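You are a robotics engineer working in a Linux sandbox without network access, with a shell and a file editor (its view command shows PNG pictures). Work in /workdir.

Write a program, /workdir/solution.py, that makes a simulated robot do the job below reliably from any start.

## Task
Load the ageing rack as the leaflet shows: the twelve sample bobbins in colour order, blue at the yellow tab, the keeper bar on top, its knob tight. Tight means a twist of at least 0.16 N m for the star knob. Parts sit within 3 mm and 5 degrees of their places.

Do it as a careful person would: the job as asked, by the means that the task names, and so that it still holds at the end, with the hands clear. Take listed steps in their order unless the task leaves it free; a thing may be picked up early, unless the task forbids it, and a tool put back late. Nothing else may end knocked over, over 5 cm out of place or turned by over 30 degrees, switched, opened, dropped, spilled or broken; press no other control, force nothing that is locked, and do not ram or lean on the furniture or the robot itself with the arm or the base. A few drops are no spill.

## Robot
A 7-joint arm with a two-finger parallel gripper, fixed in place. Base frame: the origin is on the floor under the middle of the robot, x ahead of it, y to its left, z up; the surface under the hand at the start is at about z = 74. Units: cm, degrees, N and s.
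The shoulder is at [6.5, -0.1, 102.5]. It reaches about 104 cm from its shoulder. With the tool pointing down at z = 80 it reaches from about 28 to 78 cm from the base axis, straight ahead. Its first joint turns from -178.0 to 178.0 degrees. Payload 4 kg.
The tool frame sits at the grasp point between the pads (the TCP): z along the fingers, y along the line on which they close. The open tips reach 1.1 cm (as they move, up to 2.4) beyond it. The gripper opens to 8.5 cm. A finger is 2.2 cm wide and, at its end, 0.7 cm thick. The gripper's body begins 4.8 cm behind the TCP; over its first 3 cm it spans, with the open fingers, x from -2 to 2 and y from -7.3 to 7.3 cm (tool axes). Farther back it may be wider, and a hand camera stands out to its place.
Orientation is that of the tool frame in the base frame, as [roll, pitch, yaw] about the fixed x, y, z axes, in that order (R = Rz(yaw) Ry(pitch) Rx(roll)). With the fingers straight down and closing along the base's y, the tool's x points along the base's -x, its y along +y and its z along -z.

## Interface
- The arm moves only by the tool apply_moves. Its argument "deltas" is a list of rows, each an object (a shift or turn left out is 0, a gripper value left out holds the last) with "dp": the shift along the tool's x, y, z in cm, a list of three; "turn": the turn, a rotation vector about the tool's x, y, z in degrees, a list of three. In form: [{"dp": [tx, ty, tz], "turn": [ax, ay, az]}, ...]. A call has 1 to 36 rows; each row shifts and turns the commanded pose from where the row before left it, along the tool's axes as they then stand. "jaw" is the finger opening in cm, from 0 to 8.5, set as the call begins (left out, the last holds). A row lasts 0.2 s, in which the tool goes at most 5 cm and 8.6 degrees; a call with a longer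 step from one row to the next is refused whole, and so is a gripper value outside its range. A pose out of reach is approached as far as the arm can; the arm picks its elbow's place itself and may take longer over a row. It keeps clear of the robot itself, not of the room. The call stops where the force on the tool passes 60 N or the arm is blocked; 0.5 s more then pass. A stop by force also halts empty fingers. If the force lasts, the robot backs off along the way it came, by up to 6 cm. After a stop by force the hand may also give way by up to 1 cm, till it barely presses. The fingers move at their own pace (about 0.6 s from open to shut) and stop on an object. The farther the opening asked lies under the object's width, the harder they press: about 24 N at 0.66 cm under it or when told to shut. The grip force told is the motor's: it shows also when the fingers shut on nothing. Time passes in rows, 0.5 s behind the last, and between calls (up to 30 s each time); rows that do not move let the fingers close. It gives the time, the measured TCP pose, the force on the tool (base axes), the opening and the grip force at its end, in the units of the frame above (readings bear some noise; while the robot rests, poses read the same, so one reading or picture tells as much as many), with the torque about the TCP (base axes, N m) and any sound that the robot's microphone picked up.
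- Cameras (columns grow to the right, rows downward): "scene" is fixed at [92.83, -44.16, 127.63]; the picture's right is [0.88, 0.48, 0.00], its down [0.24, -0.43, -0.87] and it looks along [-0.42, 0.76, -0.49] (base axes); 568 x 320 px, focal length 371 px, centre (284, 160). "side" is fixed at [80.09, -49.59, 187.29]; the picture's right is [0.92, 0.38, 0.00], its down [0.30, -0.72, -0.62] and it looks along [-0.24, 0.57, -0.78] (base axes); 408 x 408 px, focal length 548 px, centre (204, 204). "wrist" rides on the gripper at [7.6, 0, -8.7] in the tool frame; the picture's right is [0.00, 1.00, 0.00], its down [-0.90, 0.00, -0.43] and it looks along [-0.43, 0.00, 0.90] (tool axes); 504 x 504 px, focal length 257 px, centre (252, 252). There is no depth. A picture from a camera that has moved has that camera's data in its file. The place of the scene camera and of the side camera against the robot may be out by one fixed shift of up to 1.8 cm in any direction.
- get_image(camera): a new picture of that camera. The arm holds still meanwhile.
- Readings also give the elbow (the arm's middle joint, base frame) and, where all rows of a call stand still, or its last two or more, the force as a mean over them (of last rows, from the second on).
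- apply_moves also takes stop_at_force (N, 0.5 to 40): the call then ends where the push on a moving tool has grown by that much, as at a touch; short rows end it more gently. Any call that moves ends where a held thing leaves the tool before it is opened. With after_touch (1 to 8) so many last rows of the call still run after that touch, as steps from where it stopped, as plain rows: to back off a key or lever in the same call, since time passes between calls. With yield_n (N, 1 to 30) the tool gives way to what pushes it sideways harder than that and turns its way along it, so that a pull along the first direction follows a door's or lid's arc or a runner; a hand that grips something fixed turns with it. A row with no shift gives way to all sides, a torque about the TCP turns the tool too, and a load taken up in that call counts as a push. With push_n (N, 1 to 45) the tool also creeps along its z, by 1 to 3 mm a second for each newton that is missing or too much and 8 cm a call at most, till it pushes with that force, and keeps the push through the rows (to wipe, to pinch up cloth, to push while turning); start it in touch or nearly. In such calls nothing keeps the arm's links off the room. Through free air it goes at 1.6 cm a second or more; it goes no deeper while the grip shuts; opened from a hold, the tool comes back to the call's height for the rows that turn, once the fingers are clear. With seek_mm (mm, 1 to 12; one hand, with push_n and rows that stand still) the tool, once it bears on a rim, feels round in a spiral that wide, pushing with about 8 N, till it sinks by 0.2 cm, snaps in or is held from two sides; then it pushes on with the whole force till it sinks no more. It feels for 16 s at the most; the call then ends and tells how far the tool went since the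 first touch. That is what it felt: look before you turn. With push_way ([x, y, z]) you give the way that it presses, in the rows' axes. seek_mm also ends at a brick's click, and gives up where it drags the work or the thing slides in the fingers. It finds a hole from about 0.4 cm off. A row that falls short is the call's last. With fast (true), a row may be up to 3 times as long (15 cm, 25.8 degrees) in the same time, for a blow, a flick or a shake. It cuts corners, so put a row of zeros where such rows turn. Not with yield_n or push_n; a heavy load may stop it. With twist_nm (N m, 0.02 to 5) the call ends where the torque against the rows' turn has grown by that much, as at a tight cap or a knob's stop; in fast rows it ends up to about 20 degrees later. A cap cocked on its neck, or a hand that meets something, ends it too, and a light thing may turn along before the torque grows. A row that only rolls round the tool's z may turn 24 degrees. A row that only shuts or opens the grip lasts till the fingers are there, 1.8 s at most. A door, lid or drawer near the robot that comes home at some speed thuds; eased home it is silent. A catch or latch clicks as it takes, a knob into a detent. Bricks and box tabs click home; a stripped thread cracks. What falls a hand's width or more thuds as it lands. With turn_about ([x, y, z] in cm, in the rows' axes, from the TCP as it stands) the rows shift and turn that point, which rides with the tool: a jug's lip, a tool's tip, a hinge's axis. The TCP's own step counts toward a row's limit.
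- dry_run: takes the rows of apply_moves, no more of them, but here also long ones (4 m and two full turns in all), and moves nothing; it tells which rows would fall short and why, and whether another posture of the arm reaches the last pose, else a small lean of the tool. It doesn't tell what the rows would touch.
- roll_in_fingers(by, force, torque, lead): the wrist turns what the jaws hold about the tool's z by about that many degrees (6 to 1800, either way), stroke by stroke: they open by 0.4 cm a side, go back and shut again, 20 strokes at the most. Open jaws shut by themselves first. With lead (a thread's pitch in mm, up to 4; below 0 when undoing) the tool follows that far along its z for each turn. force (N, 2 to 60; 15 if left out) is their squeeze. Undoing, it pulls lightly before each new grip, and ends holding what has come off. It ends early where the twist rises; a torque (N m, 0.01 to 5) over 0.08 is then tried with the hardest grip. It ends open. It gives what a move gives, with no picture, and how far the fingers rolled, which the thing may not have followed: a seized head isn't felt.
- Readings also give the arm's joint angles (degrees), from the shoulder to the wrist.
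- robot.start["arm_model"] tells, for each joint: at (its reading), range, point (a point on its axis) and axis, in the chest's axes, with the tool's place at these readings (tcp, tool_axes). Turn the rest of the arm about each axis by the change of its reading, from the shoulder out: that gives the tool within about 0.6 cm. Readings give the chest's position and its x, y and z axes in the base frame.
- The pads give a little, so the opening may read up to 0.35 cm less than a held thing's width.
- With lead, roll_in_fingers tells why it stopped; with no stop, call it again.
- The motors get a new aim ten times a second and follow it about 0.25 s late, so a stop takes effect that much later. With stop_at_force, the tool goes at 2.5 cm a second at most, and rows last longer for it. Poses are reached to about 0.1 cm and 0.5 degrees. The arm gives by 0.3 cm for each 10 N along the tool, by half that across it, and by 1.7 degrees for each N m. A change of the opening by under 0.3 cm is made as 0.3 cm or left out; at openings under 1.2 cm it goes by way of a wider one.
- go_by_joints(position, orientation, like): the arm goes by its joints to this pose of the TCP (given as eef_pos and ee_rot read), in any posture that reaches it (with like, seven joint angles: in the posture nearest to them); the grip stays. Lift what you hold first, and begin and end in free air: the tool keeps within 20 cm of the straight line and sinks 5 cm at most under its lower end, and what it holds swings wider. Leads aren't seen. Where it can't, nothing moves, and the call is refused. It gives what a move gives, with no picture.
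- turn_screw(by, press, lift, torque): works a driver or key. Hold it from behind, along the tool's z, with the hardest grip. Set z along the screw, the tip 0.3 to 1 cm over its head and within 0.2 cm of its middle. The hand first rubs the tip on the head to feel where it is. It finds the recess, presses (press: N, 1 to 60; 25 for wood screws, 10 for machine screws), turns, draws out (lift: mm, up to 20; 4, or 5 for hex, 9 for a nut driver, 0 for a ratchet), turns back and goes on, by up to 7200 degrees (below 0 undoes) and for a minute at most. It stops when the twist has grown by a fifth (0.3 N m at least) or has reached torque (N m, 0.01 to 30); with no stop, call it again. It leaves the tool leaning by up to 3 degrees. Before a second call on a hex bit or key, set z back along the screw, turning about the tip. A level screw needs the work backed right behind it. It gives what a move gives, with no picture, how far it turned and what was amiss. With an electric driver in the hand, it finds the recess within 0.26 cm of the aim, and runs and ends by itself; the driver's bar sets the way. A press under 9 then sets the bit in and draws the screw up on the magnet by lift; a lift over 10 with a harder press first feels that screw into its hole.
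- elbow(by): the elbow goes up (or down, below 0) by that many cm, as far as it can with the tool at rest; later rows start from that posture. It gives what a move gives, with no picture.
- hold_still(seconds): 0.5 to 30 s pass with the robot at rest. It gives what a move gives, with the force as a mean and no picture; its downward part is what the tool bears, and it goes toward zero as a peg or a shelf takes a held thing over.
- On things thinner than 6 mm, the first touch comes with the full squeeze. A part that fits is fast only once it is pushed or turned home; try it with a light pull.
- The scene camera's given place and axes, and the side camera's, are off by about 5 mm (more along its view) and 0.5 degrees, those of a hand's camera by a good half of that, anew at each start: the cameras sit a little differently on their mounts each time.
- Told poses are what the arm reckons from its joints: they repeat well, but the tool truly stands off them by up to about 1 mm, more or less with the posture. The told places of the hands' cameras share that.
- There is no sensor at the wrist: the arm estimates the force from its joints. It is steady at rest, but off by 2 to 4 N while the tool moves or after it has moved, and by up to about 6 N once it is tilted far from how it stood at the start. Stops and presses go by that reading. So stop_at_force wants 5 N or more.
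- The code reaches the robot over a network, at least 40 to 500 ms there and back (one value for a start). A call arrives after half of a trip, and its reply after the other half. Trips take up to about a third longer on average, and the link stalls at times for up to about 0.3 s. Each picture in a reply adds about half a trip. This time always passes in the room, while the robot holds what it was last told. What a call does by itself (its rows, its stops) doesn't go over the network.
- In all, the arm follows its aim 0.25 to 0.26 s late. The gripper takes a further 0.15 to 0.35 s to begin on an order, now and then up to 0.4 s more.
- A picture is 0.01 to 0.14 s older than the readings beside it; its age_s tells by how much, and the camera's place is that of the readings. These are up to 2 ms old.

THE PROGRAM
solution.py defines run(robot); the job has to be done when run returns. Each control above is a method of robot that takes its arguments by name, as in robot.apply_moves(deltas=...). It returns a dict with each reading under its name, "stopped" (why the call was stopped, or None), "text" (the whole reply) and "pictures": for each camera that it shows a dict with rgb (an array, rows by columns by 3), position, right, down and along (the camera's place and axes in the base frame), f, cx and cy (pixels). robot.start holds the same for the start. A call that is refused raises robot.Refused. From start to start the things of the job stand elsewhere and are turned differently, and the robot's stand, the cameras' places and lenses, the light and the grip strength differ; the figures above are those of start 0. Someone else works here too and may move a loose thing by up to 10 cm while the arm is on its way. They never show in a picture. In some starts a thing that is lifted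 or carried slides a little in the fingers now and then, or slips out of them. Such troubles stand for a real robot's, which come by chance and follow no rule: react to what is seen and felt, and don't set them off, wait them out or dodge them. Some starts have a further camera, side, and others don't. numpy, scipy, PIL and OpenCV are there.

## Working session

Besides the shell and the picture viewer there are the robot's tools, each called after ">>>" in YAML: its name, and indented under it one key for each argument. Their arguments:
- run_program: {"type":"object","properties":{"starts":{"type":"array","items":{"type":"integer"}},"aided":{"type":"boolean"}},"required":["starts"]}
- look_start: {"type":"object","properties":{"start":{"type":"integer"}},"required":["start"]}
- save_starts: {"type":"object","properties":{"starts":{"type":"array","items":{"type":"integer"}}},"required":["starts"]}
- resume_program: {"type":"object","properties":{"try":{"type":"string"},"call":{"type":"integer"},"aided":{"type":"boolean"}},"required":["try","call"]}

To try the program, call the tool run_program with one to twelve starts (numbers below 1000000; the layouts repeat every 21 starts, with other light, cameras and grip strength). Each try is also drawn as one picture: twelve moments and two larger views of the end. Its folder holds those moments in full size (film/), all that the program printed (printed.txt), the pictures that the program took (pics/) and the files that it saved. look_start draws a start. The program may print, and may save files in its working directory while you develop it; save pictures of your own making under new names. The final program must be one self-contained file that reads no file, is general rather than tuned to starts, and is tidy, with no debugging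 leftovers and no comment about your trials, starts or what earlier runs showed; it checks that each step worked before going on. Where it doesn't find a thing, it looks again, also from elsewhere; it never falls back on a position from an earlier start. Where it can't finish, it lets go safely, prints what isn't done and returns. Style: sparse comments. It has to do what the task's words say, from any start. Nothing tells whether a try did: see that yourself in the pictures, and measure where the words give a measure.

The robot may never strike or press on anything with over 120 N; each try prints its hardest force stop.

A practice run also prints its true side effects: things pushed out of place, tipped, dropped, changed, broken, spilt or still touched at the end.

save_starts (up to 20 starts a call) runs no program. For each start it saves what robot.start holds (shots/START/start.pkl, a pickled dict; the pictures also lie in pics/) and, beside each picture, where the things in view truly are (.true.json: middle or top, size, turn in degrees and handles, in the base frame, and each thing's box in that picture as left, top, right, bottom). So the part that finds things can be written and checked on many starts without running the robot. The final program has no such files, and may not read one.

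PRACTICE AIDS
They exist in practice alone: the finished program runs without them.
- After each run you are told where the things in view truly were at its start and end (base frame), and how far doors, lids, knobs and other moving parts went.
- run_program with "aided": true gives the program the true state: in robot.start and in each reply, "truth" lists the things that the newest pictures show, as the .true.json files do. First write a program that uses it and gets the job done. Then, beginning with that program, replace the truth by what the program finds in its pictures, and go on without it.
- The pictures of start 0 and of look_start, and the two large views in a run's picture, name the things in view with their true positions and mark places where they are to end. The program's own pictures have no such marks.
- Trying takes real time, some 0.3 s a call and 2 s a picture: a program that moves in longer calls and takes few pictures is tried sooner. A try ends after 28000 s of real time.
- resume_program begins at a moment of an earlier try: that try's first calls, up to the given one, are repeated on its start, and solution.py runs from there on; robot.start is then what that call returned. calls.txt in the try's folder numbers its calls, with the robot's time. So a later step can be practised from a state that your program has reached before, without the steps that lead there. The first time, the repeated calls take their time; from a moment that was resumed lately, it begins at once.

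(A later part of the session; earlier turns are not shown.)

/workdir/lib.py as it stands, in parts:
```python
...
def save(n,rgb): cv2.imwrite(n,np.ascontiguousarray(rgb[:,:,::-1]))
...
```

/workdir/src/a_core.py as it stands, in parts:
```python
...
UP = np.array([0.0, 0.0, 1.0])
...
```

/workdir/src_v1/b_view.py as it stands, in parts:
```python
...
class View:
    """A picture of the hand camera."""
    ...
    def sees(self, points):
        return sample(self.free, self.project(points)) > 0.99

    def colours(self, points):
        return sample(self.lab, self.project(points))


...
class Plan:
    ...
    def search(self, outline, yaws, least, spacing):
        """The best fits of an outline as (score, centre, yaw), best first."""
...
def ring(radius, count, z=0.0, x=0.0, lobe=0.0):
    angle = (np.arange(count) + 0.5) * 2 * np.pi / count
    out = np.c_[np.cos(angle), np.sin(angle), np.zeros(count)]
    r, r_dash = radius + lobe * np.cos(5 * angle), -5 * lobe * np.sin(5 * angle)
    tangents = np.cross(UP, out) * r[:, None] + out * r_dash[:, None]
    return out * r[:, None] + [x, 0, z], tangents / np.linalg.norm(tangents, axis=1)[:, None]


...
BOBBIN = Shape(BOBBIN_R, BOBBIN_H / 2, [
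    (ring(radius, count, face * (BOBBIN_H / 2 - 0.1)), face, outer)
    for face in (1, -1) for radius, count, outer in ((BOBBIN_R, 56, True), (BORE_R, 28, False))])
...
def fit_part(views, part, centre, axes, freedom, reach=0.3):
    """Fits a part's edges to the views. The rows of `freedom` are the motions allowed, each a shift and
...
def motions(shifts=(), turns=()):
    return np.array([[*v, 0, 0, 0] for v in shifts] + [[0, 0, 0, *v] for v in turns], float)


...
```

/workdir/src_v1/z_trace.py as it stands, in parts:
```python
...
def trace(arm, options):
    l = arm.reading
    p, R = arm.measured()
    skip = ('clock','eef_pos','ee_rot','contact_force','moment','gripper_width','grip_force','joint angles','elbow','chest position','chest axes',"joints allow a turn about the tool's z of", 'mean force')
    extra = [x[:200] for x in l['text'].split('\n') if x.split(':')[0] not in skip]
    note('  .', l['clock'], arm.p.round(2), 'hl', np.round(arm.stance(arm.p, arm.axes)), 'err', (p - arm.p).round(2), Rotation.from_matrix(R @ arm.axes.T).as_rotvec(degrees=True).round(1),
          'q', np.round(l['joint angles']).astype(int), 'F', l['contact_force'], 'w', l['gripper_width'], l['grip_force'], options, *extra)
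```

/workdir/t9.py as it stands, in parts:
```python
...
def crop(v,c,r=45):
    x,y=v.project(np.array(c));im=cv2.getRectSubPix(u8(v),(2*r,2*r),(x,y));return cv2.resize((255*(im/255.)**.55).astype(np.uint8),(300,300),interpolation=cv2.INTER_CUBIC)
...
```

```bash
cd /workdir && python chk.py runs/012_start2[13456]; python chk.py runs/012_start28 | head -40
```

```text
== runs/012_start21
31 rack [45.2  29.73 75.18] -45.06 [-0.24  0.07  0.26 -0.23 -0.13  0.04] 104
60   . 75.0 [37.88 42.17 82.8 ] hl [-45.  25.  -0.] e ... } stopped in row 10: the held thing left the tool; the commanded pose is now the measured one
61 RETRY blue it slipped out of the fingers
76 search blue 2.01 [49.9 23.7 76.9] [-0. -0.  1.]
77   -> [49.92 23.71 76.98] 0.0
89 search blue 1.87 [49.9 23.8 76.9] [ 0.   -0.03  1.  ]
90   -> [49.92 23.71 77.01] 0.0
127 grasp green ((16.58, -1.17), ([55., 45., -0.])) ((1.1), (5.4, True)) 
215 RETRY red it is no longer there
376 knob on stud 0.52
391 knob 2322.0 True [-0.03 -0.01  0.03] 0.87 2.9
== runs/012_start23
30 rack [48.77 40.36 75.1 ] -45.01 [-0.25 -0.13 -0.16  0.03  0.35  0.09] 112
55 RETRY blue it is no longer there
346 knob on stud 0.53
361 knob 2323.0 True [-0.03 -0.02 -0.02] 0.85 2.2
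== runs/012_start24
30 rack [52.29 29.72 75.16] -45.06 [ 0.23  0.1   0.23  0.13 -0.17  0.18] 107
142 in hand grey [-0.33 -0.04 -0.7 ] 0.75 free [-0.15 -0.04 -0.46] 4.5 0.77
145 slide on grey 2.61
147 in hand grey [0.35 0.07 0.74] 0.83 free [0.27 0.08 0.67] 2.4 0.75
193 seated? red [-0.02  0.05 -0.29] 0.73
206 in hand black [-0.02  0.05 -0.03] 0.59 free [0.05 0.06 0.07] 2.0 0.65
321 knob on stud 0.52
336 knob 2322.0 True [-0.02 -0.04  0.02] 0.85 2.0
== runs/012_start25
30 rack [52.31 29.82 75.11] -45.03 [-0.08  0.05 -0.07  0.01  0.2  -0.13] 80
99   . 117.0 [52.93 34.29 82.65] hl [-45.  25.  -0.]  ... } stopped in row 15: the held thing left the tool; the commanded pose is now the measured one
100 RETRY green it slipped out of the fingers
136   . 150.9 [52.87 34.35 82.76] hl [-45.  25.  -0.]  ... } stopped in row 5: the held thing left the tool; the commanded pose is now the measured one
137 RETRY green it slipped out of the fingers
203 in hand grey [-0.22  0.09 -0.41] 0.8 free [-0.18  0.09 -0.35] 1.0 0.76
206 slide on grey 0.9
377 knob on stud 0.58
392 knob 2321.0 True [-0.02 -0.04  0.  ] 0.83 2.9
== runs/012_start26
30 rack [52.44 29.73 75.1 ] -45.08 [-0.09  0.19 -0.44 -0.18 -0.23  0.23] 106
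61   . 74.3 [57.34  8.33 84.76] hl [-55.  25.   0.] e ... } stopped in row 4: the held thing left the tool; the commanded pose is now the measured one
62 RETRY blue it slipped out of the fingers
117 in hand orange [ 0.   -0.04 -0.91] 0.87 free [-0.07 -0.04 -1.03] 2.1 0.83
240 in hand black [-0.03 -0.07 -0.03] 0.54 free [-0.02 -0.07 -0.01] 0.3 0.57
355 knob on stud 0.5
370 knob 2360.0 True [ 0.02 -0.   -0.03] 0.77 2.3
== runs/012_start28
30 rack [48.81 33.33 75.09] -45.08 [ 0.05  0.11  0.22  0.21 -0.    0.08] 103
185 in hand red [-0.22 -0.06 -1.97] 0.86 free [-0.18 -0.06 -1.94] 1.3 0.86
188 slide on red 3.22
193 slide on red 0.93
214 slide on black 3.28
219 slide on black 3.35
224 slide on black 3.31
229 slide on black 3.32
234 slide on black 3.33
239 slide on black 3.34
241 RETRY black it would not go on its spindle
275 slide on black 3.3
280 slide on black 3.26
285 slide on black 3.29
287 in hand black [ 0.04 -0.01  0.01] 0.63 free [-0.12 -0.01 -0.18] 5.7 0.65
290 slide on black 3.25
292 in hand black [ 0.02 -0.03  0.11] 0.51 free [-0.18 -0.03 -0.13] 7.7 0.61
295 slide on black 3.34
297 in hand black [-0.01  0.06 -0.02] 0.5 free [-0.21  0.06 -0.27] 8.0 0.62
300 slide on black 3.34
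302 RETRY black it would not go on its spindle
336 slide on black 3.28
341 slide on black 3.26
343 in hand black [0.05 0.03 0.11] 0.5 free [-0.16  0.04 -0.14] 7.8 0.63
346 slide on black 3.35
351 slide on black 3.3
353 in hand black [ 0.06 -0.01  0.13] 0.57 free [ 0.12 -0.01  0.17] 2.9 0.65
356 slide on black 3.31
358 in hand black [-0.19  0.03 -0.57] 0.59 free [-0.24  0.03 -0.6 ] 2.8 0.67
361 slide on black 2.72
363 RETRY black it would not go on its spindle
397 slide on black 3.3
402 slide on black 3.25
407 slide on black 3.3
409 in hand black [-0.13  0.04 -0.72] 0.64 free [-0.13  0.05 -0.71] 0.1 0.61
412 slide on black 2.57
417 slide on black 2.57
422 slide on black 2.6
424 RETRY black it would not go on its spindle
```

```bash
cd /workdir && sed -n 168,200p runs/012_start28/trace.txt | cut -c1-250; ls runs/012_start28/pics | wc -l; grep -n get_image runs/012_start28/calls.txt | sed -n 36,46p; ls runs/012_start28/pics | sed -n 70,96p
```

```text
  . 179.7 [61.38 25.88 77.75] hl [-25.  25.  -0.] err [-0.08 -0.03  0.28] [ 0.1 -0.  -0.1] q [ 51  53  27  87   0  31 -62] F [-3.0, 2.7, 0.9] w 4.36 22.4 {'stop_at_force': 7} stopped in row 11: the force on the tool changed by as much as was asked; t
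slide on white 0.06
  . 180.9 [61.3  25.85 78.03] hl [-25.  25.  -0.] err [0. 0. 0.] [0. 0. 0.] q [ 51  53  27  87   0  31 -62] F [-2.6, 2.8, -0.1] w 5.24 0.0 {'jaw': 5.260000000000001}
  . 182.5 [61.3  25.85 86.03] hl [-25.  25.  -0.] err [-0.02 -0.03  0.03] [0. 0. 0.] q [ 52  45  28  85   2  40 -60] F [-4.7, 0.2, -1.1] w 5.24 0.1 {}
seated? white [ 0.01  0.01 -0.  ] 0.94
grasp red ((0.45, 4.63), array([35., 25., -0.])) (np.float64(1.1), (6.6000000000000005, True)) {(25, np.float64(1.1)): 0.7, (25, np.float64(1.6)): 0.1, (15, np.float64(1.1)): 0.7, (15, np.float64(1.6)): 0.1, (35, np.float64(1.1)): 0.7, (35, np.float6
travel (0.47, 3.78, 5.0, None)
  . 186.7 [32.5  67.07 85.29] hl [35. 25.  0.] err [-0.12  0.01  0.  ] [0.1 0.1 0. ] q [ 80  53  11  65  10  44 -46] F [-2.0, 0.7, -2.6] w 6.64 0.1 {'jaw': 6.6000000000000005}
  bobbin red -9.0 [8.] 0.02
  . 188.0 [32.63 67.05 80.78] hl [35. 25. -0.] err [-0.08 -0.06 -0.04] [ 0.2  0.  -0. ] q [ 80  56  12  67  10  38 -48] F [-2.3, -0.2, -0.1] w 6.64 0.1 {}
  bobbin red -9.0 [8.] 0.02
  . 190.5 [32.61 67.14 76.83] hl [35. 25. -0.] err [-0.1  -0.07 -0.06] [-0.1  0.   0.1] q [ 81  60  12  67  10  35 -49] F [-2.0, 1.8, -0.5] w 6.64 0.0 {'stop_at_force': 8}
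  . 192.4 [32.61 67.14 76.83] hl [35. 25. -0.] err [-0.09 -0.1  -0.04] [-0.1  0.   0.1] q [ 81  60  12  67  10  35 -49] F [-2.2, 1.9, -0.7] w 4.31 23.0 {'jaw': 0.0}
seat ((0.73, 0.53), array([-35.,  25.,  -0.]))
travel (0.25, 1.32, 5.0, None)
  . 193.7 [32.61 67.14 81.8 ] hl [35. 25. -0.] err [-0.15 -0.1  -0.07] [-0.2 -0.  -0.1] q [ 80  56  11  65  10  41 -47] F [-3.9, 0.0, -2.7] w 4.29 21.7 {}
  . 197.2 [36.35 40.72 82.69] hl [-35.  25.   0.] err [-0.08  0.02 -0.02] [0.  0.2 0.1] q [ 88  48  36  91  -2  51 -96] F [-2.1, 4.3, -0.9] w 4.25 21.6 {}
in hand red [-0.22 -0.06 -1.97] 0.86 free [-0.18 -0.06 -1.94] 1.3 0.86
  . 198.6 [36.58 40.55 83.98] hl [-35.  25.  -0.] err [-0.03 -0.14 -0.01] [-0.4  0.1  0.1] q [ 88  47  36  90  -1  52 -96] F [-2.7, 2.1, -0.9] w 4.25 22.1 {}
  . 200.1 [36.58 40.55 79.73] hl [-35.  25.  -0.] err [-0.05 -0.05  3.45] [-0.3  0.1  0.2] q [ 88  48  36  90  -1  52 -96] F [-2.6, 0.8, -0.1] w 4.25 22.2 {'stop_at_force': 7} stopped in row 5: the force on the tool changed by as much as was asked; t
slide on red 3.22
  . 200.9 [36.53 40.5  83.96] hl [-35.  25.  -1.] err [ 0.   -0.05 -0.05] [0. 0. 0.] q [ 88  47  36  90  -1  52 -96] F [-2.9, 0.6, -1.6] w 4.25 21.8 {}
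in hand red [ 0.01 -0.   -0.02] 0.83 free [ 0.05 -0.    0.03] 1.2 0.81
  . 202.2 [36.5  40.62 84.04] hl [-35.  25.  -0.] err [ 0.01 -0.08 -0.03] [ 0.1 -0.1 -0. ] q [ 88  47  36  90  -1  52 -96] F [-1.4, 0.8, -1.6] w 4.25 21.4 {}
  . 204.9 [36.5  40.62 79.76] hl [-35.  25.  -0.] err [-0.02  0.06  1.15] [ 0.6 -0.2 -0. ] q [ 88  50  35  92  -2  48 -96] F [-3.6, 2.1, -0.7] w 4.25 21.7 {'stop_at_force': 7} stopped in row 10: the force on the tool changed by as much as was asked; 
slide on red 0.93
  . 206.1 [36.48 40.68 80.91] hl [-35.  25.   0.] err [-0.04 -0.12  0.01] [-0.6 -0.1 -0. ] q [ 88  50  35  91  -2  48 -96] F [-4.0, -1.0, 0.1] w 5.28 0.0 {'jaw': 5.21}
  . 207.6 [36.48 40.68 88.91] hl [-35.  25.   0.] err [ 0.   -0.08  0.01] [-0.5 -0.   0. ] q [ 89  42  37  88   1  58 -95] F [-2.5, 1.7, -1.9] w 5.28 0.1 {}
seated? red [ 0.06  0.09 -0.11] 1.0
grasp black ((0.96, 5.2), array([-25.,  15.,  -0.])) (np.float64(1.1), (6.6000000000000005, True)) {(25, np.float64(1.1)): 1.7, (25, np.float64(1.6)): 1.0, (15, np.float64(1.1)): 1.1, (15, np.float64(1.6)): 0.5, (35, np.float64(1.1)): 1.6, (35, np.fl
travel (0.47, 4.66, 5.0, None)
  . 211.9 [69.75  6.58 85.29] hl [-25.  15.  -0.] err [-0.02 -0.08  0.21] [-0.5  0.1 -0.1] q [ 19  47  18  75  -6  47 -30] F [-2.2, 1.0, -1.5] w 6.56 0.0 {'jaw': 6.6000000000000005}
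  bobbin yellow -9.0 [8.] 0.02
372
103:103 165.7 s get_image
108:108 175.5 s get_image
113:113 182.7 s get_image
115:115 186.8 s get_image
117:117 188.1 s get_image
122:122 197.3 s get_image
126:126 201.1 s get_image
131:131 207.7 s get_image
133:133 212.0 s get_image
135:135 213.3 s get_image
140:140 223.4 s get_image
110_wrist.png
116_wrist.json
116_wrist.png
122_wrist.json
122_wrist.png
124_wrist.json
124_wrist.png
126_wrist.json
126_wrist.png
132_wrist.json
132_wrist.png
138_wrist.json
138_wrist.png
140_wrist.json
140_wrist.png
142_wrist.json
142_wrist.png
148_wrist.json
148_wrist.png
153_wrist.json
153_wrist.png
158_wrist.json
158_wrist.png
161_wrist.json
161_wrist.png
163_wrist.json
163_wrist.png
```

```bash
cd /workdir && cat > nav.py <<'EOF'
"""Map trace notes to pictures."""
import re,glob,json,numpy as np
from PIL import Image
def pics(run):
    calls=[l.split() for l in open(run+'/calls.txt') if 'get_image' in l]
    files=sorted(glob.glob(run+'/pics/*_wrist.png'),key=lambda f:int(f.split('/')[-1].split('_')[0]))
    files=[f for f in files if not f.split('/')[-1].startswith('000')]
    return [(float(c[1]),f) for c,f in zip(calls,files)]
def events(run,prefix):
    P=pics(run); t=0; last=None; out=[]
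    for l in open(run+'/trace.txt'):
        if l.startswith('  .'): t=float(l.split()[1]); last=l
        elif l.startswith(prefix):
            f=next((f for tt,f in P if tt>=t-0.05),None)
            out.append((l.strip(),f,last))
    return out
def load(f):
    j=json.load(open(f[:-4]+'.json')); j['rgb']=np.array(Image.open(f).convert('RGB')); return j
EOF
python - <<'EOF'
import nav,json
from PIL import Image
fs=[]
for run,key in (('runs/012_start24','in hand grey'),('runs/012_start25','in hand grey'),('runs/012_start28','in hand red'),('runs/012_start26','in hand black'),('runs/012_start26','in hand orange')):
    for e in nav.events(run,key)[:1+(run.endswith('24'))]:
        print(e[0],e[1]); fs.append(e[1])
print(open(fs[0][:-4]+'.json').read()[:600])
W=Image.new('RGB',(3*480,2*480))
for i,f in enumerate(fs):
    W.paste(Image.open(f).crop((132,150,372,390)).resize((480,480),Image.BICUBIC),(i%3*480,i//3*480))
W.save('v/a.png')
EOF
```

```text
in hand grey [-0.33 -0.04 -0.7 ] 0.75 free [-0.15 -0.04 -0.46] 4.5 0.77 runs/012_start24/pics/116_wrist.png
in hand grey [0.35 0.07 0.74] 0.83 free [0.27 0.08 0.67] 2.4 0.75 runs/012_start24/pics/121_wrist.png
in hand grey [-0.22  0.09 -0.41] 0.8 free [-0.18  0.09 -0.35] 1.0 0.76 runs/012_start25/pics/165_wrist.png
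in hand red [-0.22 -0.06 -1.97] 0.86 free [-0.18 -0.06 -1.94] 1.3 0.86 runs/012_start28/pics/148_wrist.png
in hand black [-0.03 -0.07 -0.03] 0.54 free [-0.02 -0.07 -0.01] 0.3 0.57 runs/012_start26/pics/186_wrist.png
in hand orange [ 0.   -0.04 -0.91] 0.87 free [-0.07 -0.04 -1.03] 2.1 0.83 runs/012_start26/pics/089_wrist.png
{"position": [62.96, 24.09, 93.78], "right": [-0.7118, -0.7024, 0.0025], "down": [-0.7023, 0.7118, 0.0122], "along": [-0.0104, 0.007, -0.9999], "f": 256.7, "cx": 252.0, "cy": 252.0, "age_s": 0.055}
```

View /workdir/v/a.png

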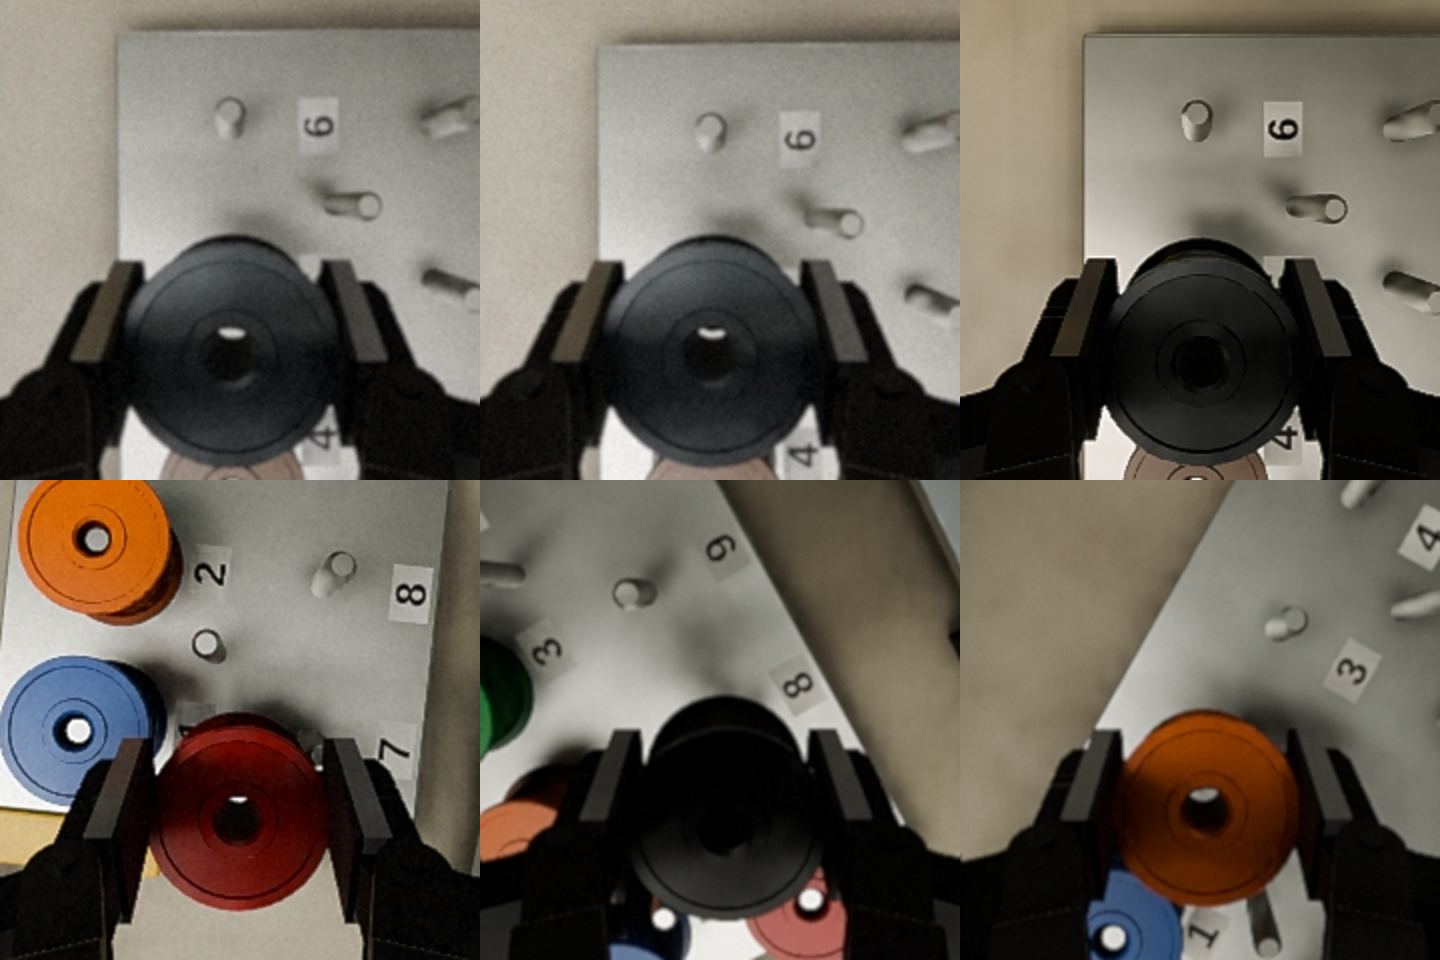

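```bash
cd /workdir && cat > t_hand.py <<'EOF'
import nav,re,sys,glob,numpy as np
exec(''.join(open('src/'+f).read() for f in ('a_core.py','b_view.py','c_parts.py')))
def num(s): return np.array([float(x) for x in s.split()])
rows=[]
for run in sorted(glob.glob('runs/012_*')):
    L=open(run+'/trace.txt').read().split('\n'); P=nav.pics(run); first=False
    for i,l in enumerate(L):
        if l.startswith('rack'): mount=num(re.findall(r'\[(.*?)\]',l)[1])
        if l.startswith('grasp'): reach=float(re.search(r'float64\((.*?)\)',l)[1]); first=True
        if l.startswith('  .'): last=l
        if l.startswith('in hand') and first and 'bar' not in l and 'knob' not in l:
            first=False
            t=float(last.split()[1]); f=next(f for tt,f in P if tt>=t-0.05)
            b=re.findall(r'\[(.*?)\]',last); p=num(b[0])+num(b[2]); w=float(re.search(r' w (\S+)',last)[1])
            pic=nav.load(f); view=View(pic,w,mount); across=np.array(pic['right']); along=np.cross(UP,across)
            c0=p-UP*reach
            old=num(re.findall(r'\[(.*?)\]',l)[0]); left=float(next(x for x in L[i:] if x.startswith('slide on')).split()[-1])
            fr=motions([along*0.12,across*0.15,UP*0.5])
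            fits=[fit_part([view],BOBBIN,c0-UP*d,np.eye(3),fr) for d in np.arange(0,2.5,0.4)]
            sc=[s-0.7*abs((c-c0)@along)-0.04*abs(c[2]-c0[2]) for c,_,s in fits]
            k=int(np.argmax(sc)); c,_,s=fits[k]
            other=max([x for x,fi in zip(sc,fits) if abs(fi[0][2]-c[2])>0.25],default=-1)
            d=(c-c0)@np.c_[along,across,UP]
            print(run[-2:],l.split()[2].ljust(7),reach,d.round(2),round(s,2),'margin %.2f'%(sc[k]-other),'| old',old,left)
EOF
python t_hand.py | awk '{print}' | head -90
```

```text
21 blue    1.6 [ 0.09  0.02 -0.12] 0.81 margin 0.23 | old [ 0.06  0.02 -0.05] -0.01
21 orange  1.1 [-0.01  0.02 -0.05] 0.88 margin 0.26 | old [0.   0.02 0.03] 0.04
21 green   1.1 [ 0.02  0.05 -0.06] 0.9 margin 0.36 | old [ 0.01  0.05 -0.11] -0.09
21 brown   1.1 [ 0.05 -0.    0.02] 0.78 margin 0.19 | old [ 0.04 -0.    0.05] 0.03
21 grey    1.1 [0.1  0.07 0.07] 0.83 margin 0.22 | old [0.1  0.07 0.05] 0.05
21 white   1.1 [ 0.05  0.03 -0.14] 0.84 margin 0.15 | old [ 0.05  0.03 -0.07] -0.07
21 red     1.1 [0.04 0.02 0.05] 0.87 margin 0.33 | old [0.05 0.02 0.03] 0.03
21 black   1.1 [0.04 0.01 0.06] 0.59 margin 0.10 | old [0.08 0.   0.06] 0.04
21 yellow  1.1 [0.07 0.07 0.06] 0.84 margin 0.12 | old [ 0.04  0.06 -0.01] 0.01
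21 purple  1.1 [ 0.05 -0.02 -0.03] 0.82 margin 0.29 | old [ 0.   -0.02 -0.02] -0.01
21 pink    1.1 [0.05 0.04 0.08] 0.87 margin 0.13 | old [0.14 0.04 0.08] 0.02
21 teal    1.1 [ 0.01  0.01 -0.06] 0.7 margin 0.17 | old [ 0.07  0.01 -0.03] -0.02
23 blue    1.1 [0.13 0.04 0.04] 0.87 margin 0.15 | old [0.09 0.05 0.04] 0.02
23 orange  1.1 [ 0.03  0.02 -0.01] 0.84 margin 0.21 | old [-0.01  0.02  0.03] 0.03
23 green   1.1 [0.08 0.05 0.01] 0.74 margin 0.08 | old [0.11 0.05 0.02] 0.01
23 brown   1.1 [ 0.23  0.05 -0.16] 0.81 margin 0.13 | old [0.15 0.05 0.01] 0.01
23 grey    1.1 [0.04 0.09 0.03] 0.76 margin 0.16 | old [0.05 0.09 0.04] 0.03
23 white   1.1 [ 0.11  0.04 -0.65] 0.8 margin 0.01 | old [0.1  0.04 0.04] 0.04
23 red     1.1 [-0.01  0.05  0.01] 0.85 margin 0.41 | old [0.02 0.05 0.07] 0.04
23 black   1.1 [-0.04 -0.    0.04] 0.58 margin 0.10 | old [ 0.   -0.01 -0.01] -0.02
23 yellow  1.1 [0.09 0.03 0.06] 0.8 margin 0.03 | old [0.08 0.04 0.09] 0.07
23 purple  1.1 [ 0.1   0.03 -0.04] 0.91 margin 0.24 | old [ 0.07  0.03 -0.04] -0.06
23 pink    1.1 [ 0.09 -0.   -0.05] 0.82 margin 0.15 | old [ 0.08 -0.    0.05] 0.02
23 teal    1.1 [0.04 0.03 0.05] 0.86 margin 0.24 | old [0.02 0.03 0.01] 0.01
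24 blue    1.1 [0.07 0.07 0.03] 0.82 margin 0.26 | old [0.08 0.06 0.06] 0.07
24 orange  1.1 [ 0.05  0.02 -0.03] 0.92 margin 0.41 | old [0.04 0.01 0.03] 0.02
24 green   1.1 [0.02 0.05 0.02] 0.8 margin 0.15 | old [0.06 0.04 0.07] 0.03
24 brown   1.1 [ 0.14 -0.    0.03] 0.76 margin 0.28 | old [ 0.08 -0.01  0.01] 0.02
24 grey    1.1 [ 0.12 -0.03  0.06] 0.76 margin 0.21 | old [-0.33 -0.04 -0.7 ] 2.61
24 white   1.1 [-0.05  0.06 -0.  ] 0.75 margin 0.25 | old [-0.01  0.06  0.02] 0.04
24 red     1.1 [ 0.04  0.03 -0.02] 0.79 margin 0.27 | old [0.01 0.02 0.04] 0.04
24 black   1.1 [-0.04  0.04  0.02] 0.63 margin 0.20 | old [-0.02  0.05 -0.03] -0.05
24 yellow  1.1 [0.05 0.04 0.12] 0.88 margin 0.25 | old [0.06 0.03 0.09] 0.11
24 purple  1.1 [0.12 0.05 0.05] 0.84 margin 0.25 | old [0.14 0.05 0.06] 0.08
24 pink    1.1 [ 0.12  0.01 -0.  ] 0.8 margin 0.11 | old [0.06 0.02 0.05] 0.02
24 teal    1.1 [ 0.03  0.02 -0.07] 0.75 margin 0.28 | old [ 0.13  0.01 -0.04] -0.05
25 blue    1.1 [ 0.08 -0.08 -0.01] 0.8 margin 0.22 | old [ 0.04 -0.07 -0.02] 0.0
25 orange  1.1 [-0.06 -0.07  0.01] 0.87 margin 0.30 | old [-0.14 -0.06 -0.03] 0.01
25 green   1.1 [-0.1  -0.07  0.02] 0.78 margin 0.37 | old [-0.15 -0.06  0.01] 0.02
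25 brown   1.1 [ 0.07 -0.09 -0.  ] 0.82 margin 0.22 | old [-0.01 -0.08  0.06] 0.05
25 grey    1.1 [ 0.04  0.07 -0.63] 0.51 margin 0.09 | old [-0.22  0.09 -0.41] 0.9
25 white   1.1 [ 0.02 -0.05 -0.09] 0.9 margin 0.26 | old [ 0.07 -0.04 -0.  ] -0.03
25 red     1.1 [-0.06 -0.08 -0.05] 0.84 margin 0.34 | old [-0.1  -0.07  0.02] 0.04
25 black   1.1 [-0.1  -0.06  0.06] 0.63 margin 0.14 | old [-0.11 -0.05  0.02] 0.02
25 yellow  1.1 [ 0.01 -0.05 -0.04] 0.83 margin 0.22 | old [-0.01 -0.04 -0.  ] -0.0
25 purple  1.1 [-0.13 -0.02  0.07] 0.71 margin 0.26 | old [-0.09 -0.02  0.04] 0.03
25 pink    1.1 [ 0.04 -0.08  0.02] 0.91 margin 0.19 | old [ 0.02 -0.08  0.03] 0.04
25 teal    1.1 [-0.06 -0.01  0.  ] 0.75 margin 0.30 | old [-0.06 -0.01  0.07] 0.05
26 blue    1.1 [ 0.16 -0.   -0.07] 0.81 margin 0.40 | old [ 0.09 -0.01 -0.  ] 0.01
26 orange  1.1 [ 0.04 -0.04 -0.9 ] 0.88 margin 0.36 | old [ 0.   -0.04 -0.91] 0.09
26 green   1.1 [ 0.08 -0.03 -0.04] 0.83 margin 0.29 | old [ 0.06 -0.03 -0.06] -0.08
26 brown   1.1 [-0.   -0.04 -0.04] 0.75 margin 0.47 | old [ 0.03 -0.04 -0.  ] -0.01
26 grey    1.1 [0.07 0.02 0.02] 0.75 margin 0.25 | old [0.06 0.01 0.06] 0.04
26 white   1.1 [-0.01  0.01  0.08] 0.81 margin 0.22 | old [-0.01  0.01  0.05] 0.05
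26 red     1.1 [ 0.   -0.05  0.02] 0.78 margin 0.30 | old [ 0.03 -0.05  0.04] 0.03
26 black   1.1 [-0.04 -0.06 -0.1 ] 0.54 margin 0.16 | old [-0.03 -0.07 -0.03] -0.03
26 yellow  1.1 [-0.02 -0.07  0.03] 0.87 margin 0.33 | old [ 0.03 -0.07  0.07] 0.04
26 purple  1.1 [-0.01 -0.08  0.05] 0.63 margin 0.16 | old [ 0.01 -0.07 -0.01] -0.03
26 pink    1.1 [ 0.16  0.05 -0.04] 0.89 margin 0.33 | old [ 0.08  0.05 -0.01] -0.0
26 teal    1.1 [ 0.01 -0.06  0.02] 0.72 margin 0.28 | old [-0.03 -0.06 -0.01] 0.01
28 blue    1.1 [ 0.08 -0.02 -0.  ] 0.87 margin 0.24 | old [ 0.09 -0.02  0.03] 0.06
28 orange  1.1 [-0.06 -0.08 -0.03] 0.9 margin 0.31 | old [-0.04 -0.08 -0.  ] -0.0
28 green   1.1 [0.09 0.02 0.06] 0.8 margin 0.13 | old [0.09 0.02 0.05] 0.02
28 brown   1.1 [-0.03 -0.05  0.1 ] 0.72 margin 0.33 | old [-0.04 -0.06  0.01] 0.02
28 grey    1.1 [ 0.05  0.02 -0.08] 0.85 margin 0.18 | old [0.07 0.01 0.02] 0.02
28 white   1.1 [-0.06 -0.07  0.02] 0.82 margin 0.12 | old [-0.03 -0.08  0.04] 0.06
28 red     1.1 [-0.19 -0.05 -1.97] 0.88 margin 0.14 | old [-0.22 -0.06 -1.97] 3.22
28 black   1.1 [-0.04  0.02 -0.05] 0.64 margin 0.11 | old [-0.04  0.02 -0.  ] 3.28
28 black   1.1 [-0.11 -0.   -0.02] 0.64 margin 0.14 | old [-0.12  0.    0.01] 3.3
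28 black   1.1 [-0.08  0.01  0.04] 0.62 margin 0.13 | old [-0.14  0.01  0.01] 3.28
28 black   1.1 [-0.27  0.02 -0.59] 0.62 margin 0.08 | old [-0.13  0.01  0.  ] 3.3
28 black   1.1 [-0.08 -0.01 -0.03] 0.66 margin 0.12 | old [-0.07 -0.   -0.02] 3.26
28 black   1.1 [-0.06 -0.02 -0.05] 0.64 margin 0.14 | old [-0.12 -0.02 -0.03] 3.27
28 black   1.1 [-0.08 -0.   -0.05] 0.62 margin 0.10 | old [-0.07 -0.01 -0.02] 3.24
28 black   1.1 [-0.07 -0.01 -0.08] 0.65 margin 0.15 | old [-0.08 -0.01 -0.03] 3.27
28 black   1.1 [ 0.02 -0.   -0.  ] 0.63 margin 0.10 | old [-0.04 -0.   -0.01] 3.29
28 black   1.1 [-0.07  0.09 -0.05] 0.64 margin 0.13 | old [-0.09  0.09 -0.03] 3.28
28 black   1.1 [-0.12 -0.01 -0.07] 0.63 margin 0.12 | old [-0.14 -0.01 -0.01] 3.3
28 black   1.1 [-0.08  0.02  0.03] 0.65 margin 0.15 | old [-0.1   0.02  0.01] 3.31
```

```bash
cd /workdir && sed -n 190,211p runs/012_start25/trace.txt | cut -c1-220; cat > t_prof.py <<'EOF'
import nav,re,sys,glob,numpy as np,pickle
exec(''.join(open('src/'+f).read() for f in ('a_core.py','b_view.py','c_parts.py')))
def num(s): return np.array([float(x) for x in s.split()])
cases=[]
for run in sorted(glob.glob('runs/012_*')):
    L=open(run+'/trace.txt').read().split('\n'); P=nav.pics(run); first=False
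    for i,l in enumerate(L):
        if l.startswith('rack'): mount=num(re.findall(r'\[(.*?)\]',l)[1])
        if l.startswith('grasp'): reach=float(re.search(r'float64\((.*?)\)',l)[1]); first=True
        if l.startswith('  .'): last=l
        if l.startswith('in hand') and first and 'bar' not in l and 'knob' not in l:
            first=False
            t=float(last.split()[1]); f=next(f for tt,f in P if tt>=t-0.05)
            b=re.findall(r'\[(.*?)\]',last); p=num(b[0])+num(b[2]); w=float(re.search(r' w (\S+)',last)[1])
            old=num(re.findall(r'\[(.*?)\]',l)[0]); left=float(next(x for x in L[i:] if x.startswith('slide on')).split()[-1])
            cases.append((run[-2:],l.split()[2],f,w,mount,p-UP*reach,old,left))
pickle.dump(cases,open('v/cases.pkl','wb'))
rs=np.arange(0.3,2.4,0.04); img=[]
for run,name,f,w,mount,c0,old,left in cases[:36]:
    pic=nav.load(f); view=View(pic,w,mount); across=np.array(pic['right']); along=np.cross(UP,across)
    c=c0+np.c_[along,across,UP]@old
    c[2]-=left if abs(left)<0.2 else 0
    prof=[]
    for r in rs:
        pts=c+ring(r,90,1.8)[0]; ok=view.sees(pts)&(abs((pts-c)@across)<0.8*r+0.3)
        prof.append(np.log(view.colours(pts[ok])[:,0]+2).mean() if ok.any() else 0)
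    img.append(np.array(prof)-ndimage.gaussian_filter1d(prof,3))
m=np.mean(img,0)
print(' '.join('%.2f:%.0f'%(r,v*100) for r,v in zip(rs,m)))
EOF
python t_prof.py
```

```text
grasp grey ((0.46, 4.68), array([-55.,  25.,  -0.])) (np.float64(1.1), (6.6000000000000005, True)) {(25, np.float64(1.1)): 0.7, (25, np.float64(1.6)): 0.0, (15, np.float64(1.1)): 0.7, (15, np.float64(1.6)): 0.0, (35, np.
travel (0.47, 3.72, 5.0, None)
  . 211.7 [67.88 -9.66 85.31] hl [-55.  25.  -0.] err [-0.09  0.04  0.08] [-0.1  0.3  0.2] q [ 28  52  50  84 -27  42 -34] F [0.0, 1.3, -1.8] w 6.63 0.0 {'jaw': 6.6000000000000005}
  . 214.2 [67.75 -9.65 85.37] hl [-55.  25.  -0.] err [0. 0. 0.] [0. 0. 0.] q [ 10  45  16  83  15  39 -66] F [-0.5, 1.1, -1.1] w 6.63 0.0 {'elbow': {'by': 25}} out of reach, approached as far as the arm can: row 1
  bobbin grey -9.0 [8.] 0.03
  . 215.9 [67.91 -9.65 80.81] hl [-55.  25.  -0.] err [-0.03  0.09 -0.07] [-0.1 -0.1  0.2] q [ 11  49  17  85  15  33 -67] F [0.7, 1.3, -2.4] w 6.63 0.1 {}
  bobbin grey -9.0 [7.8] 0.04
  . 218.5 [67.94 -9.77 76.88] hl [-55.  25.  -0.] err [0.02 0.05 0.03] [-0.1 -0.2  0.3] q [ 11  53  18  86  14  29 -69] F [0.3, 1.6, -0.4] w 6.63 0.0 {'stop_at_force': 8}
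  . 220.5 [67.94 -9.77 76.88] hl [-55.  25.  -0.] err [-0.    0.07 -0.01] [-0.2 -0.1  0.3] q [ 11  53  18  86  14  29 -69] F [0.4, 1.7, -0.3] w 4.25 28.6 {'jaw': 0.0}
seat ((0.62, 0.59), array([-45.,  25.,  -0.]))
travel (0.4, 1.51, 7.9, None)
  . 222.1 [67.94 -9.77 84.78] hl [-55.  25.  -0.] err [ 0.02  0.07 -0.06] [-0.1 -0.1  0.3] q [ 10  46  17  84  14  38 -65] F [-0.3, 1.5, -2.1] w 4.25 28.8 {}
  . 225.8 [60.82 26.4  82.77] hl [-45.  25.  -0.] err [-0.13  0.09 -0.01] [-0.1 -0.2  0.1] q [ 48  51  18  76  14  51 -90] F [1.2, 1.2, -1.8] w 4.25 28.2 {}
in hand grey [-0.22  0.09 -0.41] 0.8 free [-0.18  0.09 -0.35] 1.0 0.76
  . 227.1 [61.16 26.22 82.49] hl [-45.  25.  -0.] err [-0.17  0.02 -0.09] [ 0.1 -0.2  0.1] q [ 47  51  18  76  14  51 -90] F [0.7, 1.1, -1.6] w 4.25 28.5 {}
  . 229.7 [61.16 26.22 78.31] hl [-45.  25.  -0.] err [-0.32  0.08  1.07] [ 0.1  0.1 -0. ] q [ 47  54  18  77  14  48 -91] F [-2.0, 0.8, -0.3] w 4.25 28.8 {'stop_at_force': 7} stopped in row 10: the force on the tool cha
slide on grey 0.9
  . 231.0 [60.84 26.3  79.38] hl [-45.  25.  -0.] err [0.17 0.   0.03] [0. 0. 0.] q [ 47  54  18  77  14  48 -91] F [0.0, 0.7, -1.2] w 5.15 0.0 {'jaw': 5.15}
  . 232.5 [60.84 26.3  87.38] hl [-45.  25.  -0.] err [ 0.13 -0.02  0.1 ] [0.1 0.1 0. ] q [ 47  47  18  74  13  57 -87] F [-0.3, 0.3, -1.0] w 5.15 0.2 {}
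seated? grey [-0.07  0.04 -0.14] 0.94
grasp white ((0.69, 1.75), array([-5., 25., -0.])) (np.float64(1.1), (6.6000000000000005, True)) {(25, np.float64(1.1)): 0.9, (25, np.float64(1.6)): 0.2, (15, np.float64(1.1)): 0.7, (15, np.float64(1.6)): 0.1, (35, np.fl
travel (0.47, 4.58, 5.0, None)
0.30:-25 0.34:-21 0.38:-15 0.42:-9 0.46:-0 0.50:8 0.54:7 0.58:7 0.62:13 0.66:14 0.70:11 0.74:7 0.78:5 0.82:4 0.86:0 0.90:-8 0.94:-9 0.98:-1 1.02:1 1.06:2 1.10:2 1.14:1 1.18:1 1.22:0 1.26:-0 1.30:-0 1.34:-0 1.38:-0 1.42:-1 1.46:-1 1.50:0 1.54:1 1.58:2 1.62:3 1.66:4 1.70:3 1.74:1 1.78:-3 1.82:-11 1.86:-16 1.90:-7 1.94:2 1.98:2 2.02:-0 2.06:-4 2.10:-4 2.14:3 2.18:11 2.22:9 2.26:2 2.30:0 2.34:2 2.38:6
```

```bash
cd /workdir && cat > t_err.py <<'EOF'
import re,glob,numpy as np
def num(s): return np.array([float(x) for x in s.split()])
A=[];B=[];C=[];D=[]
for run in sorted(glob.glob('runs/01[012]_*')):
    if run.endswith('28'): continue
    M=[l for l in open(run+'/trace.txt') if l.startswith('  .')]
    for i,l in enumerate(M):
        e=lambda k: num(re.findall(r'\[(.*?)\]',M[k])[2])
        if "'stop_at_force': 8" in l and 'stopped' not in l:
            A.append([e(i-2),e(i-1),e(i)])
        if "'stop_at_force': 7" in l:
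            B.append([e(i-2),e(i-1),e(i)])
A=np.array(A);B=np.array(B)
for X in (A,B):
    print(len(X),'mean',X.mean(0).round(3).tolist(),'\nstd',X.std(0).round(3).tolist())
    for a,b in ((0,1),(1,2),(0,2)): print(a,b,[round(np.corrcoef(X[:,a,k],X[:,b,k])[0,1],2) for k in range(2)])
    print('rms xy: uncompensated',np.sqrt((X[:,2,:2]**2).sum(1).mean()).round(3),'by travel err',np.sqrt(((X[:,2]-X[:,0])[:,:2]**2).sum(1).mean()).round(3),'by last err',np.sqrt(((X[:,2]-X[:,1])[:,:2]**2).sum(1).mean()).round(3))
    print('max',np.linalg.norm(X[:,2,:2],axis=1).max())
EOF
python t_err.py
```

```text
122 mean [[-0.001, -0.017, 0.009], [0.01, -0.003, -0.001], [0.003, -0.007, -0.014]] 
std [[0.092, 0.092, 0.107], [0.089, 0.088, 0.112], [0.094, 0.08, 0.112]]
0 1 [np.float64(0.88), np.float64(0.82)]
1 2 [np.float64(0.88), np.float64(0.87)]
0 2 [np.float64(0.85), np.float64(0.79)]
rms xy: uncompensated 0.124 by travel err 0.077 by last err 0.063
max 0.40792156108742283
126 mean [[0.015, 0.008, 0.014], [0.018, 0.004, -0.002], [0.015, -0.002, 0.406]] 
std [[0.079, 0.084, 0.072], [0.079, 0.079, 0.079], [0.075, 0.082, 0.482]]
0 1 [np.float64(0.84), np.float64(0.81)]
1 2 [np.float64(0.8), np.float64(0.79)]
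0 2 [np.float64(0.81), np.float64(0.87)]
rms xy: uncompensated 0.112 by travel err 0.065 by last err 0.072
max 0.3298484500494129
```

```bash
cd /workdir && cat > t_hand.py <<'EOF'
import nav,re,sys,glob,numpy as np,pickle
exec(''.join(open('src/'+f).read() for f in ('a_core.py','b_view.py','c_parts.py')))
cases=pickle.load(open('v/cases.pkl','rb'))
def grooves(view,c,axes):
    out=0
    for r in (0.92,1.85):
        pts=[c+ring(r+d,60,1.8)[0]@axes.T for d in (-0.09,0,0.09)]
        ok=view.sees(pts[1])
        a,b,d=(np.log(view.colours(p[ok])[:,0]+3) for p in pts)
        out+=np.clip((a+d)/2-b,-0.1,0.1).mean()*10
    return out/2
res=[]
for run,name,f,w,mount,c0,old,left in cases:
    pic=nav.load(f); view=View(pic,w,mount); across=np.array(pic['right']); along=np.cross(UP,across)
    fr=motions([along*0.2,across*0.15,UP*0.5])
    fits=[fit_part([view],BOBBIN,c0-UP*d+along*a,np.eye(3),fr) for d in np.arange(0,2.5,0.4) for a in (0,-0.3,0.3)]
    g=[grooves(view,c,np.eye(3)) for c,_,_ in fits]
    sc=[s+0.5*gg-0.4*abs((c-c0)@along)-0.04*abs(c[2]-c0[2]) for (c,_,s),gg in zip(fits,g)]
    k=int(np.argmax(sc)); c,_,s=fits[k]
    oth=[(x,gg) for x,fi,gg in zip(sc,fits,g) if abs(fi[0][2]-c[2])>0.3]
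    other=max(oth,default=(-1,0))
    d=(c-c0)@np.c_[along,across,UP]
    res.append(d[2]-(old[2]-left) if abs(left)<0.3 else 0)
    if sc[k]-other[0]<0.25 or abs(res[-1])>0.12 or abs(d).max()>0.2: print(run,name.ljust(7),d.round(2),round(s,2),'g %.2f %.2f'%(g[k],other[1]),'margin %.2f'%(sc[k]-other[0]),'| old',old,left)
print(np.std(res))
EOF
python t_hand.py
```

```text
21 white   [ 0.06  0.03 -0.12] 0.84 g 0.73 0.12 margin 0.47 | old [ 0.05  0.03 -0.07] -0.07
21 teal    [ 0.01  0.01 -0.06] 0.7 g 0.20 0.05 margin 0.20 | old [ 0.07  0.01 -0.03] -0.02
23 brown   [ 0.23  0.05 -0.15] 0.79 g 0.90 0.08 margin 0.56 | old [0.15 0.05 0.01] 0.01
23 black   [-0.05 -0.    0.03] 0.58 g 0.42 0.16 margin 0.19 | old [ 0.   -0.01 -0.01] -0.02
24 yellow  [0.05 0.04 0.11] 0.88 g 0.54 0.11 margin 0.48 | old [0.06 0.03 0.09] 0.11
25 grey    [-0.24  0.09 -0.45] 0.78 g 0.86 0.27 margin 0.59 | old [-0.22  0.09 -0.41] 0.9
25 white   [ 0.02 -0.05 -0.09] 0.9 g 0.62 0.15 margin 0.48 | old [ 0.07 -0.04 -0.  ] -0.03
26 orange  [ 0.04 -0.04 -0.89] 0.88 g 0.82 0.10 margin 0.72 | old [ 0.   -0.04 -0.91] 0.09
28 red     [-0.2  -0.05 -2.02] 0.88 g 0.81 0.43 margin 0.33 | old [-0.22 -0.06 -1.97] 3.22
0.052867854000754215
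```

```bash
cd /workdir && grep -A12 'knob on stud' runs/012_start24/trace.txt | cut -c1-60,170-520; python - <<'EOF'
import re,glob
for run in sorted(glob.glob('runs/012_*')):
    L=[l.split() for l in open(run+'/trace.txt') if l.startswith('  bobbin')][:12]
    print(run[-2:],' '.join(f"{w[1]}:{w[2]}/{w[3].strip('[]')}" for w in L))
EOF
```

```text
knob on stud 0.52
  . 353.7 [52.33 29.7  83.  ] hl [45. -0.  0.] err [0. 0. 0.
  . 404.5 [52.35 29.67 82.77] hl [-136.    0.   -1.] err [0.{'by': 720, 'lead': 1.25, 'torque': 0.28, 'force': 20}} fingers rolled: 720.0 strokes: 5
  . 463.8 [52.25 29.68 82.55] hl [-135.    0.   -0.] err [0.'by': 720, 'lead': 1.25, 'torque': 0.28, 'force': 20}} fingers rolled: 720.0 strokes: 5
  . 532.4 [52.32 29.69 82.49] hl [-46.  -1.   0.] err [0. 0. 'lead': 1.25, 'torque': 0.28, 'force': 20}} fingers rolled: 682.0 strokes: 6 stopped: the twist at the wrist rose to the torque asked for
  . 544.6 [52.36 29.64 82.51] hl [-56.  -1.   0.] err [0. 0., 'lead': 1.25, 'torque': 0.28, 'force': 20}} fingers rolled: 2.0 strokes: 2 stopped: the twist at the wrist rose to the torque asked for
  . 546.1 [52.36 29.64 90.51] hl [-56.  -1.   0.] err [-0.04
travel (0.76, 7.33, 5.0, None)
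  . 550.0 [36.21 24.98 91.61] hl [45. 17. -0.] err [ 0.02 -0
travel (0.91, 13.18, 5.0, None)
  . 552.3 [48.59 14.73 91.06] hl [45. 25. -0.] err [ 0.07 -0
travel (0.85, 7.47, 5.0, None)
  . 554.4 [56.37 23.91 91.06] hl [45. 25. -0.] err [ 0.09 -0
21 white:0.7/4.9 teal:0.2/7.5 yellow:0.1/4.5 purple:0.3/3.6 blue:0.1/5. green:0.4/8. red:0.1/2.6 orange:0.0/1.9 pink:0.3/1.9 brown:0.1/6.6 grey:1.4/2.5 black:0.3/8.
23 green:0.1/8. blue:0.7/4.7 yellow:0.2/3.8 purple:0.7/3.6 teal:0.6/5.7 red:0.3/1.6 white:1.0/4.5 pink:0.9/3. orange:0.3/2.1 brown:0.4/6.6 grey:1.5/2.4 black:0.1/8.
24 purple:0.3/3.3 blue:0.5/4.9 green:0.3/8. yellow:0.2/4. white:1.4/4.4 red:0.5/1.2 teal:0.7/5.6 pink:0.9/2.4 orange:0.2/2. grey:1.2/3.4 brown:0.2/7.1 black:0.0/8.
25 yellow:0.2/4.5 green:0.0/8. white:0.2/4.4 teal:1.0/7.7 blue:0.2/5. purple:0.4/3.3 red:0.6/1.5 pink:0.2/2.2 orange:0.0/1.9 brown:0.3/5.9 grey:0.1/2.1 black:0.5/8.
26 yellow:0.0/4.8 white:1.5/7.9 orange:0.6/1.6 teal:2.5/7. red:0.1/2.2 purple:0.7/3.2 pink:0.7/2.9 green:0.0/8. blue:0.6/5.3 brown:0.2/5.2 grey:1.0/3. black:0.2/8.
28 green:0.1/8. yellow:0.1/4.6 teal:0.1/7.2 purple:0.1/3.4 red:0.1/2.3 orange:0.0/1.9 pink:0.5/1.6 blue:0.2/4.9 white:0.8/4.6 brown:0.2/6.5 grey:0.4/2.5 black:0.1/8.
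```

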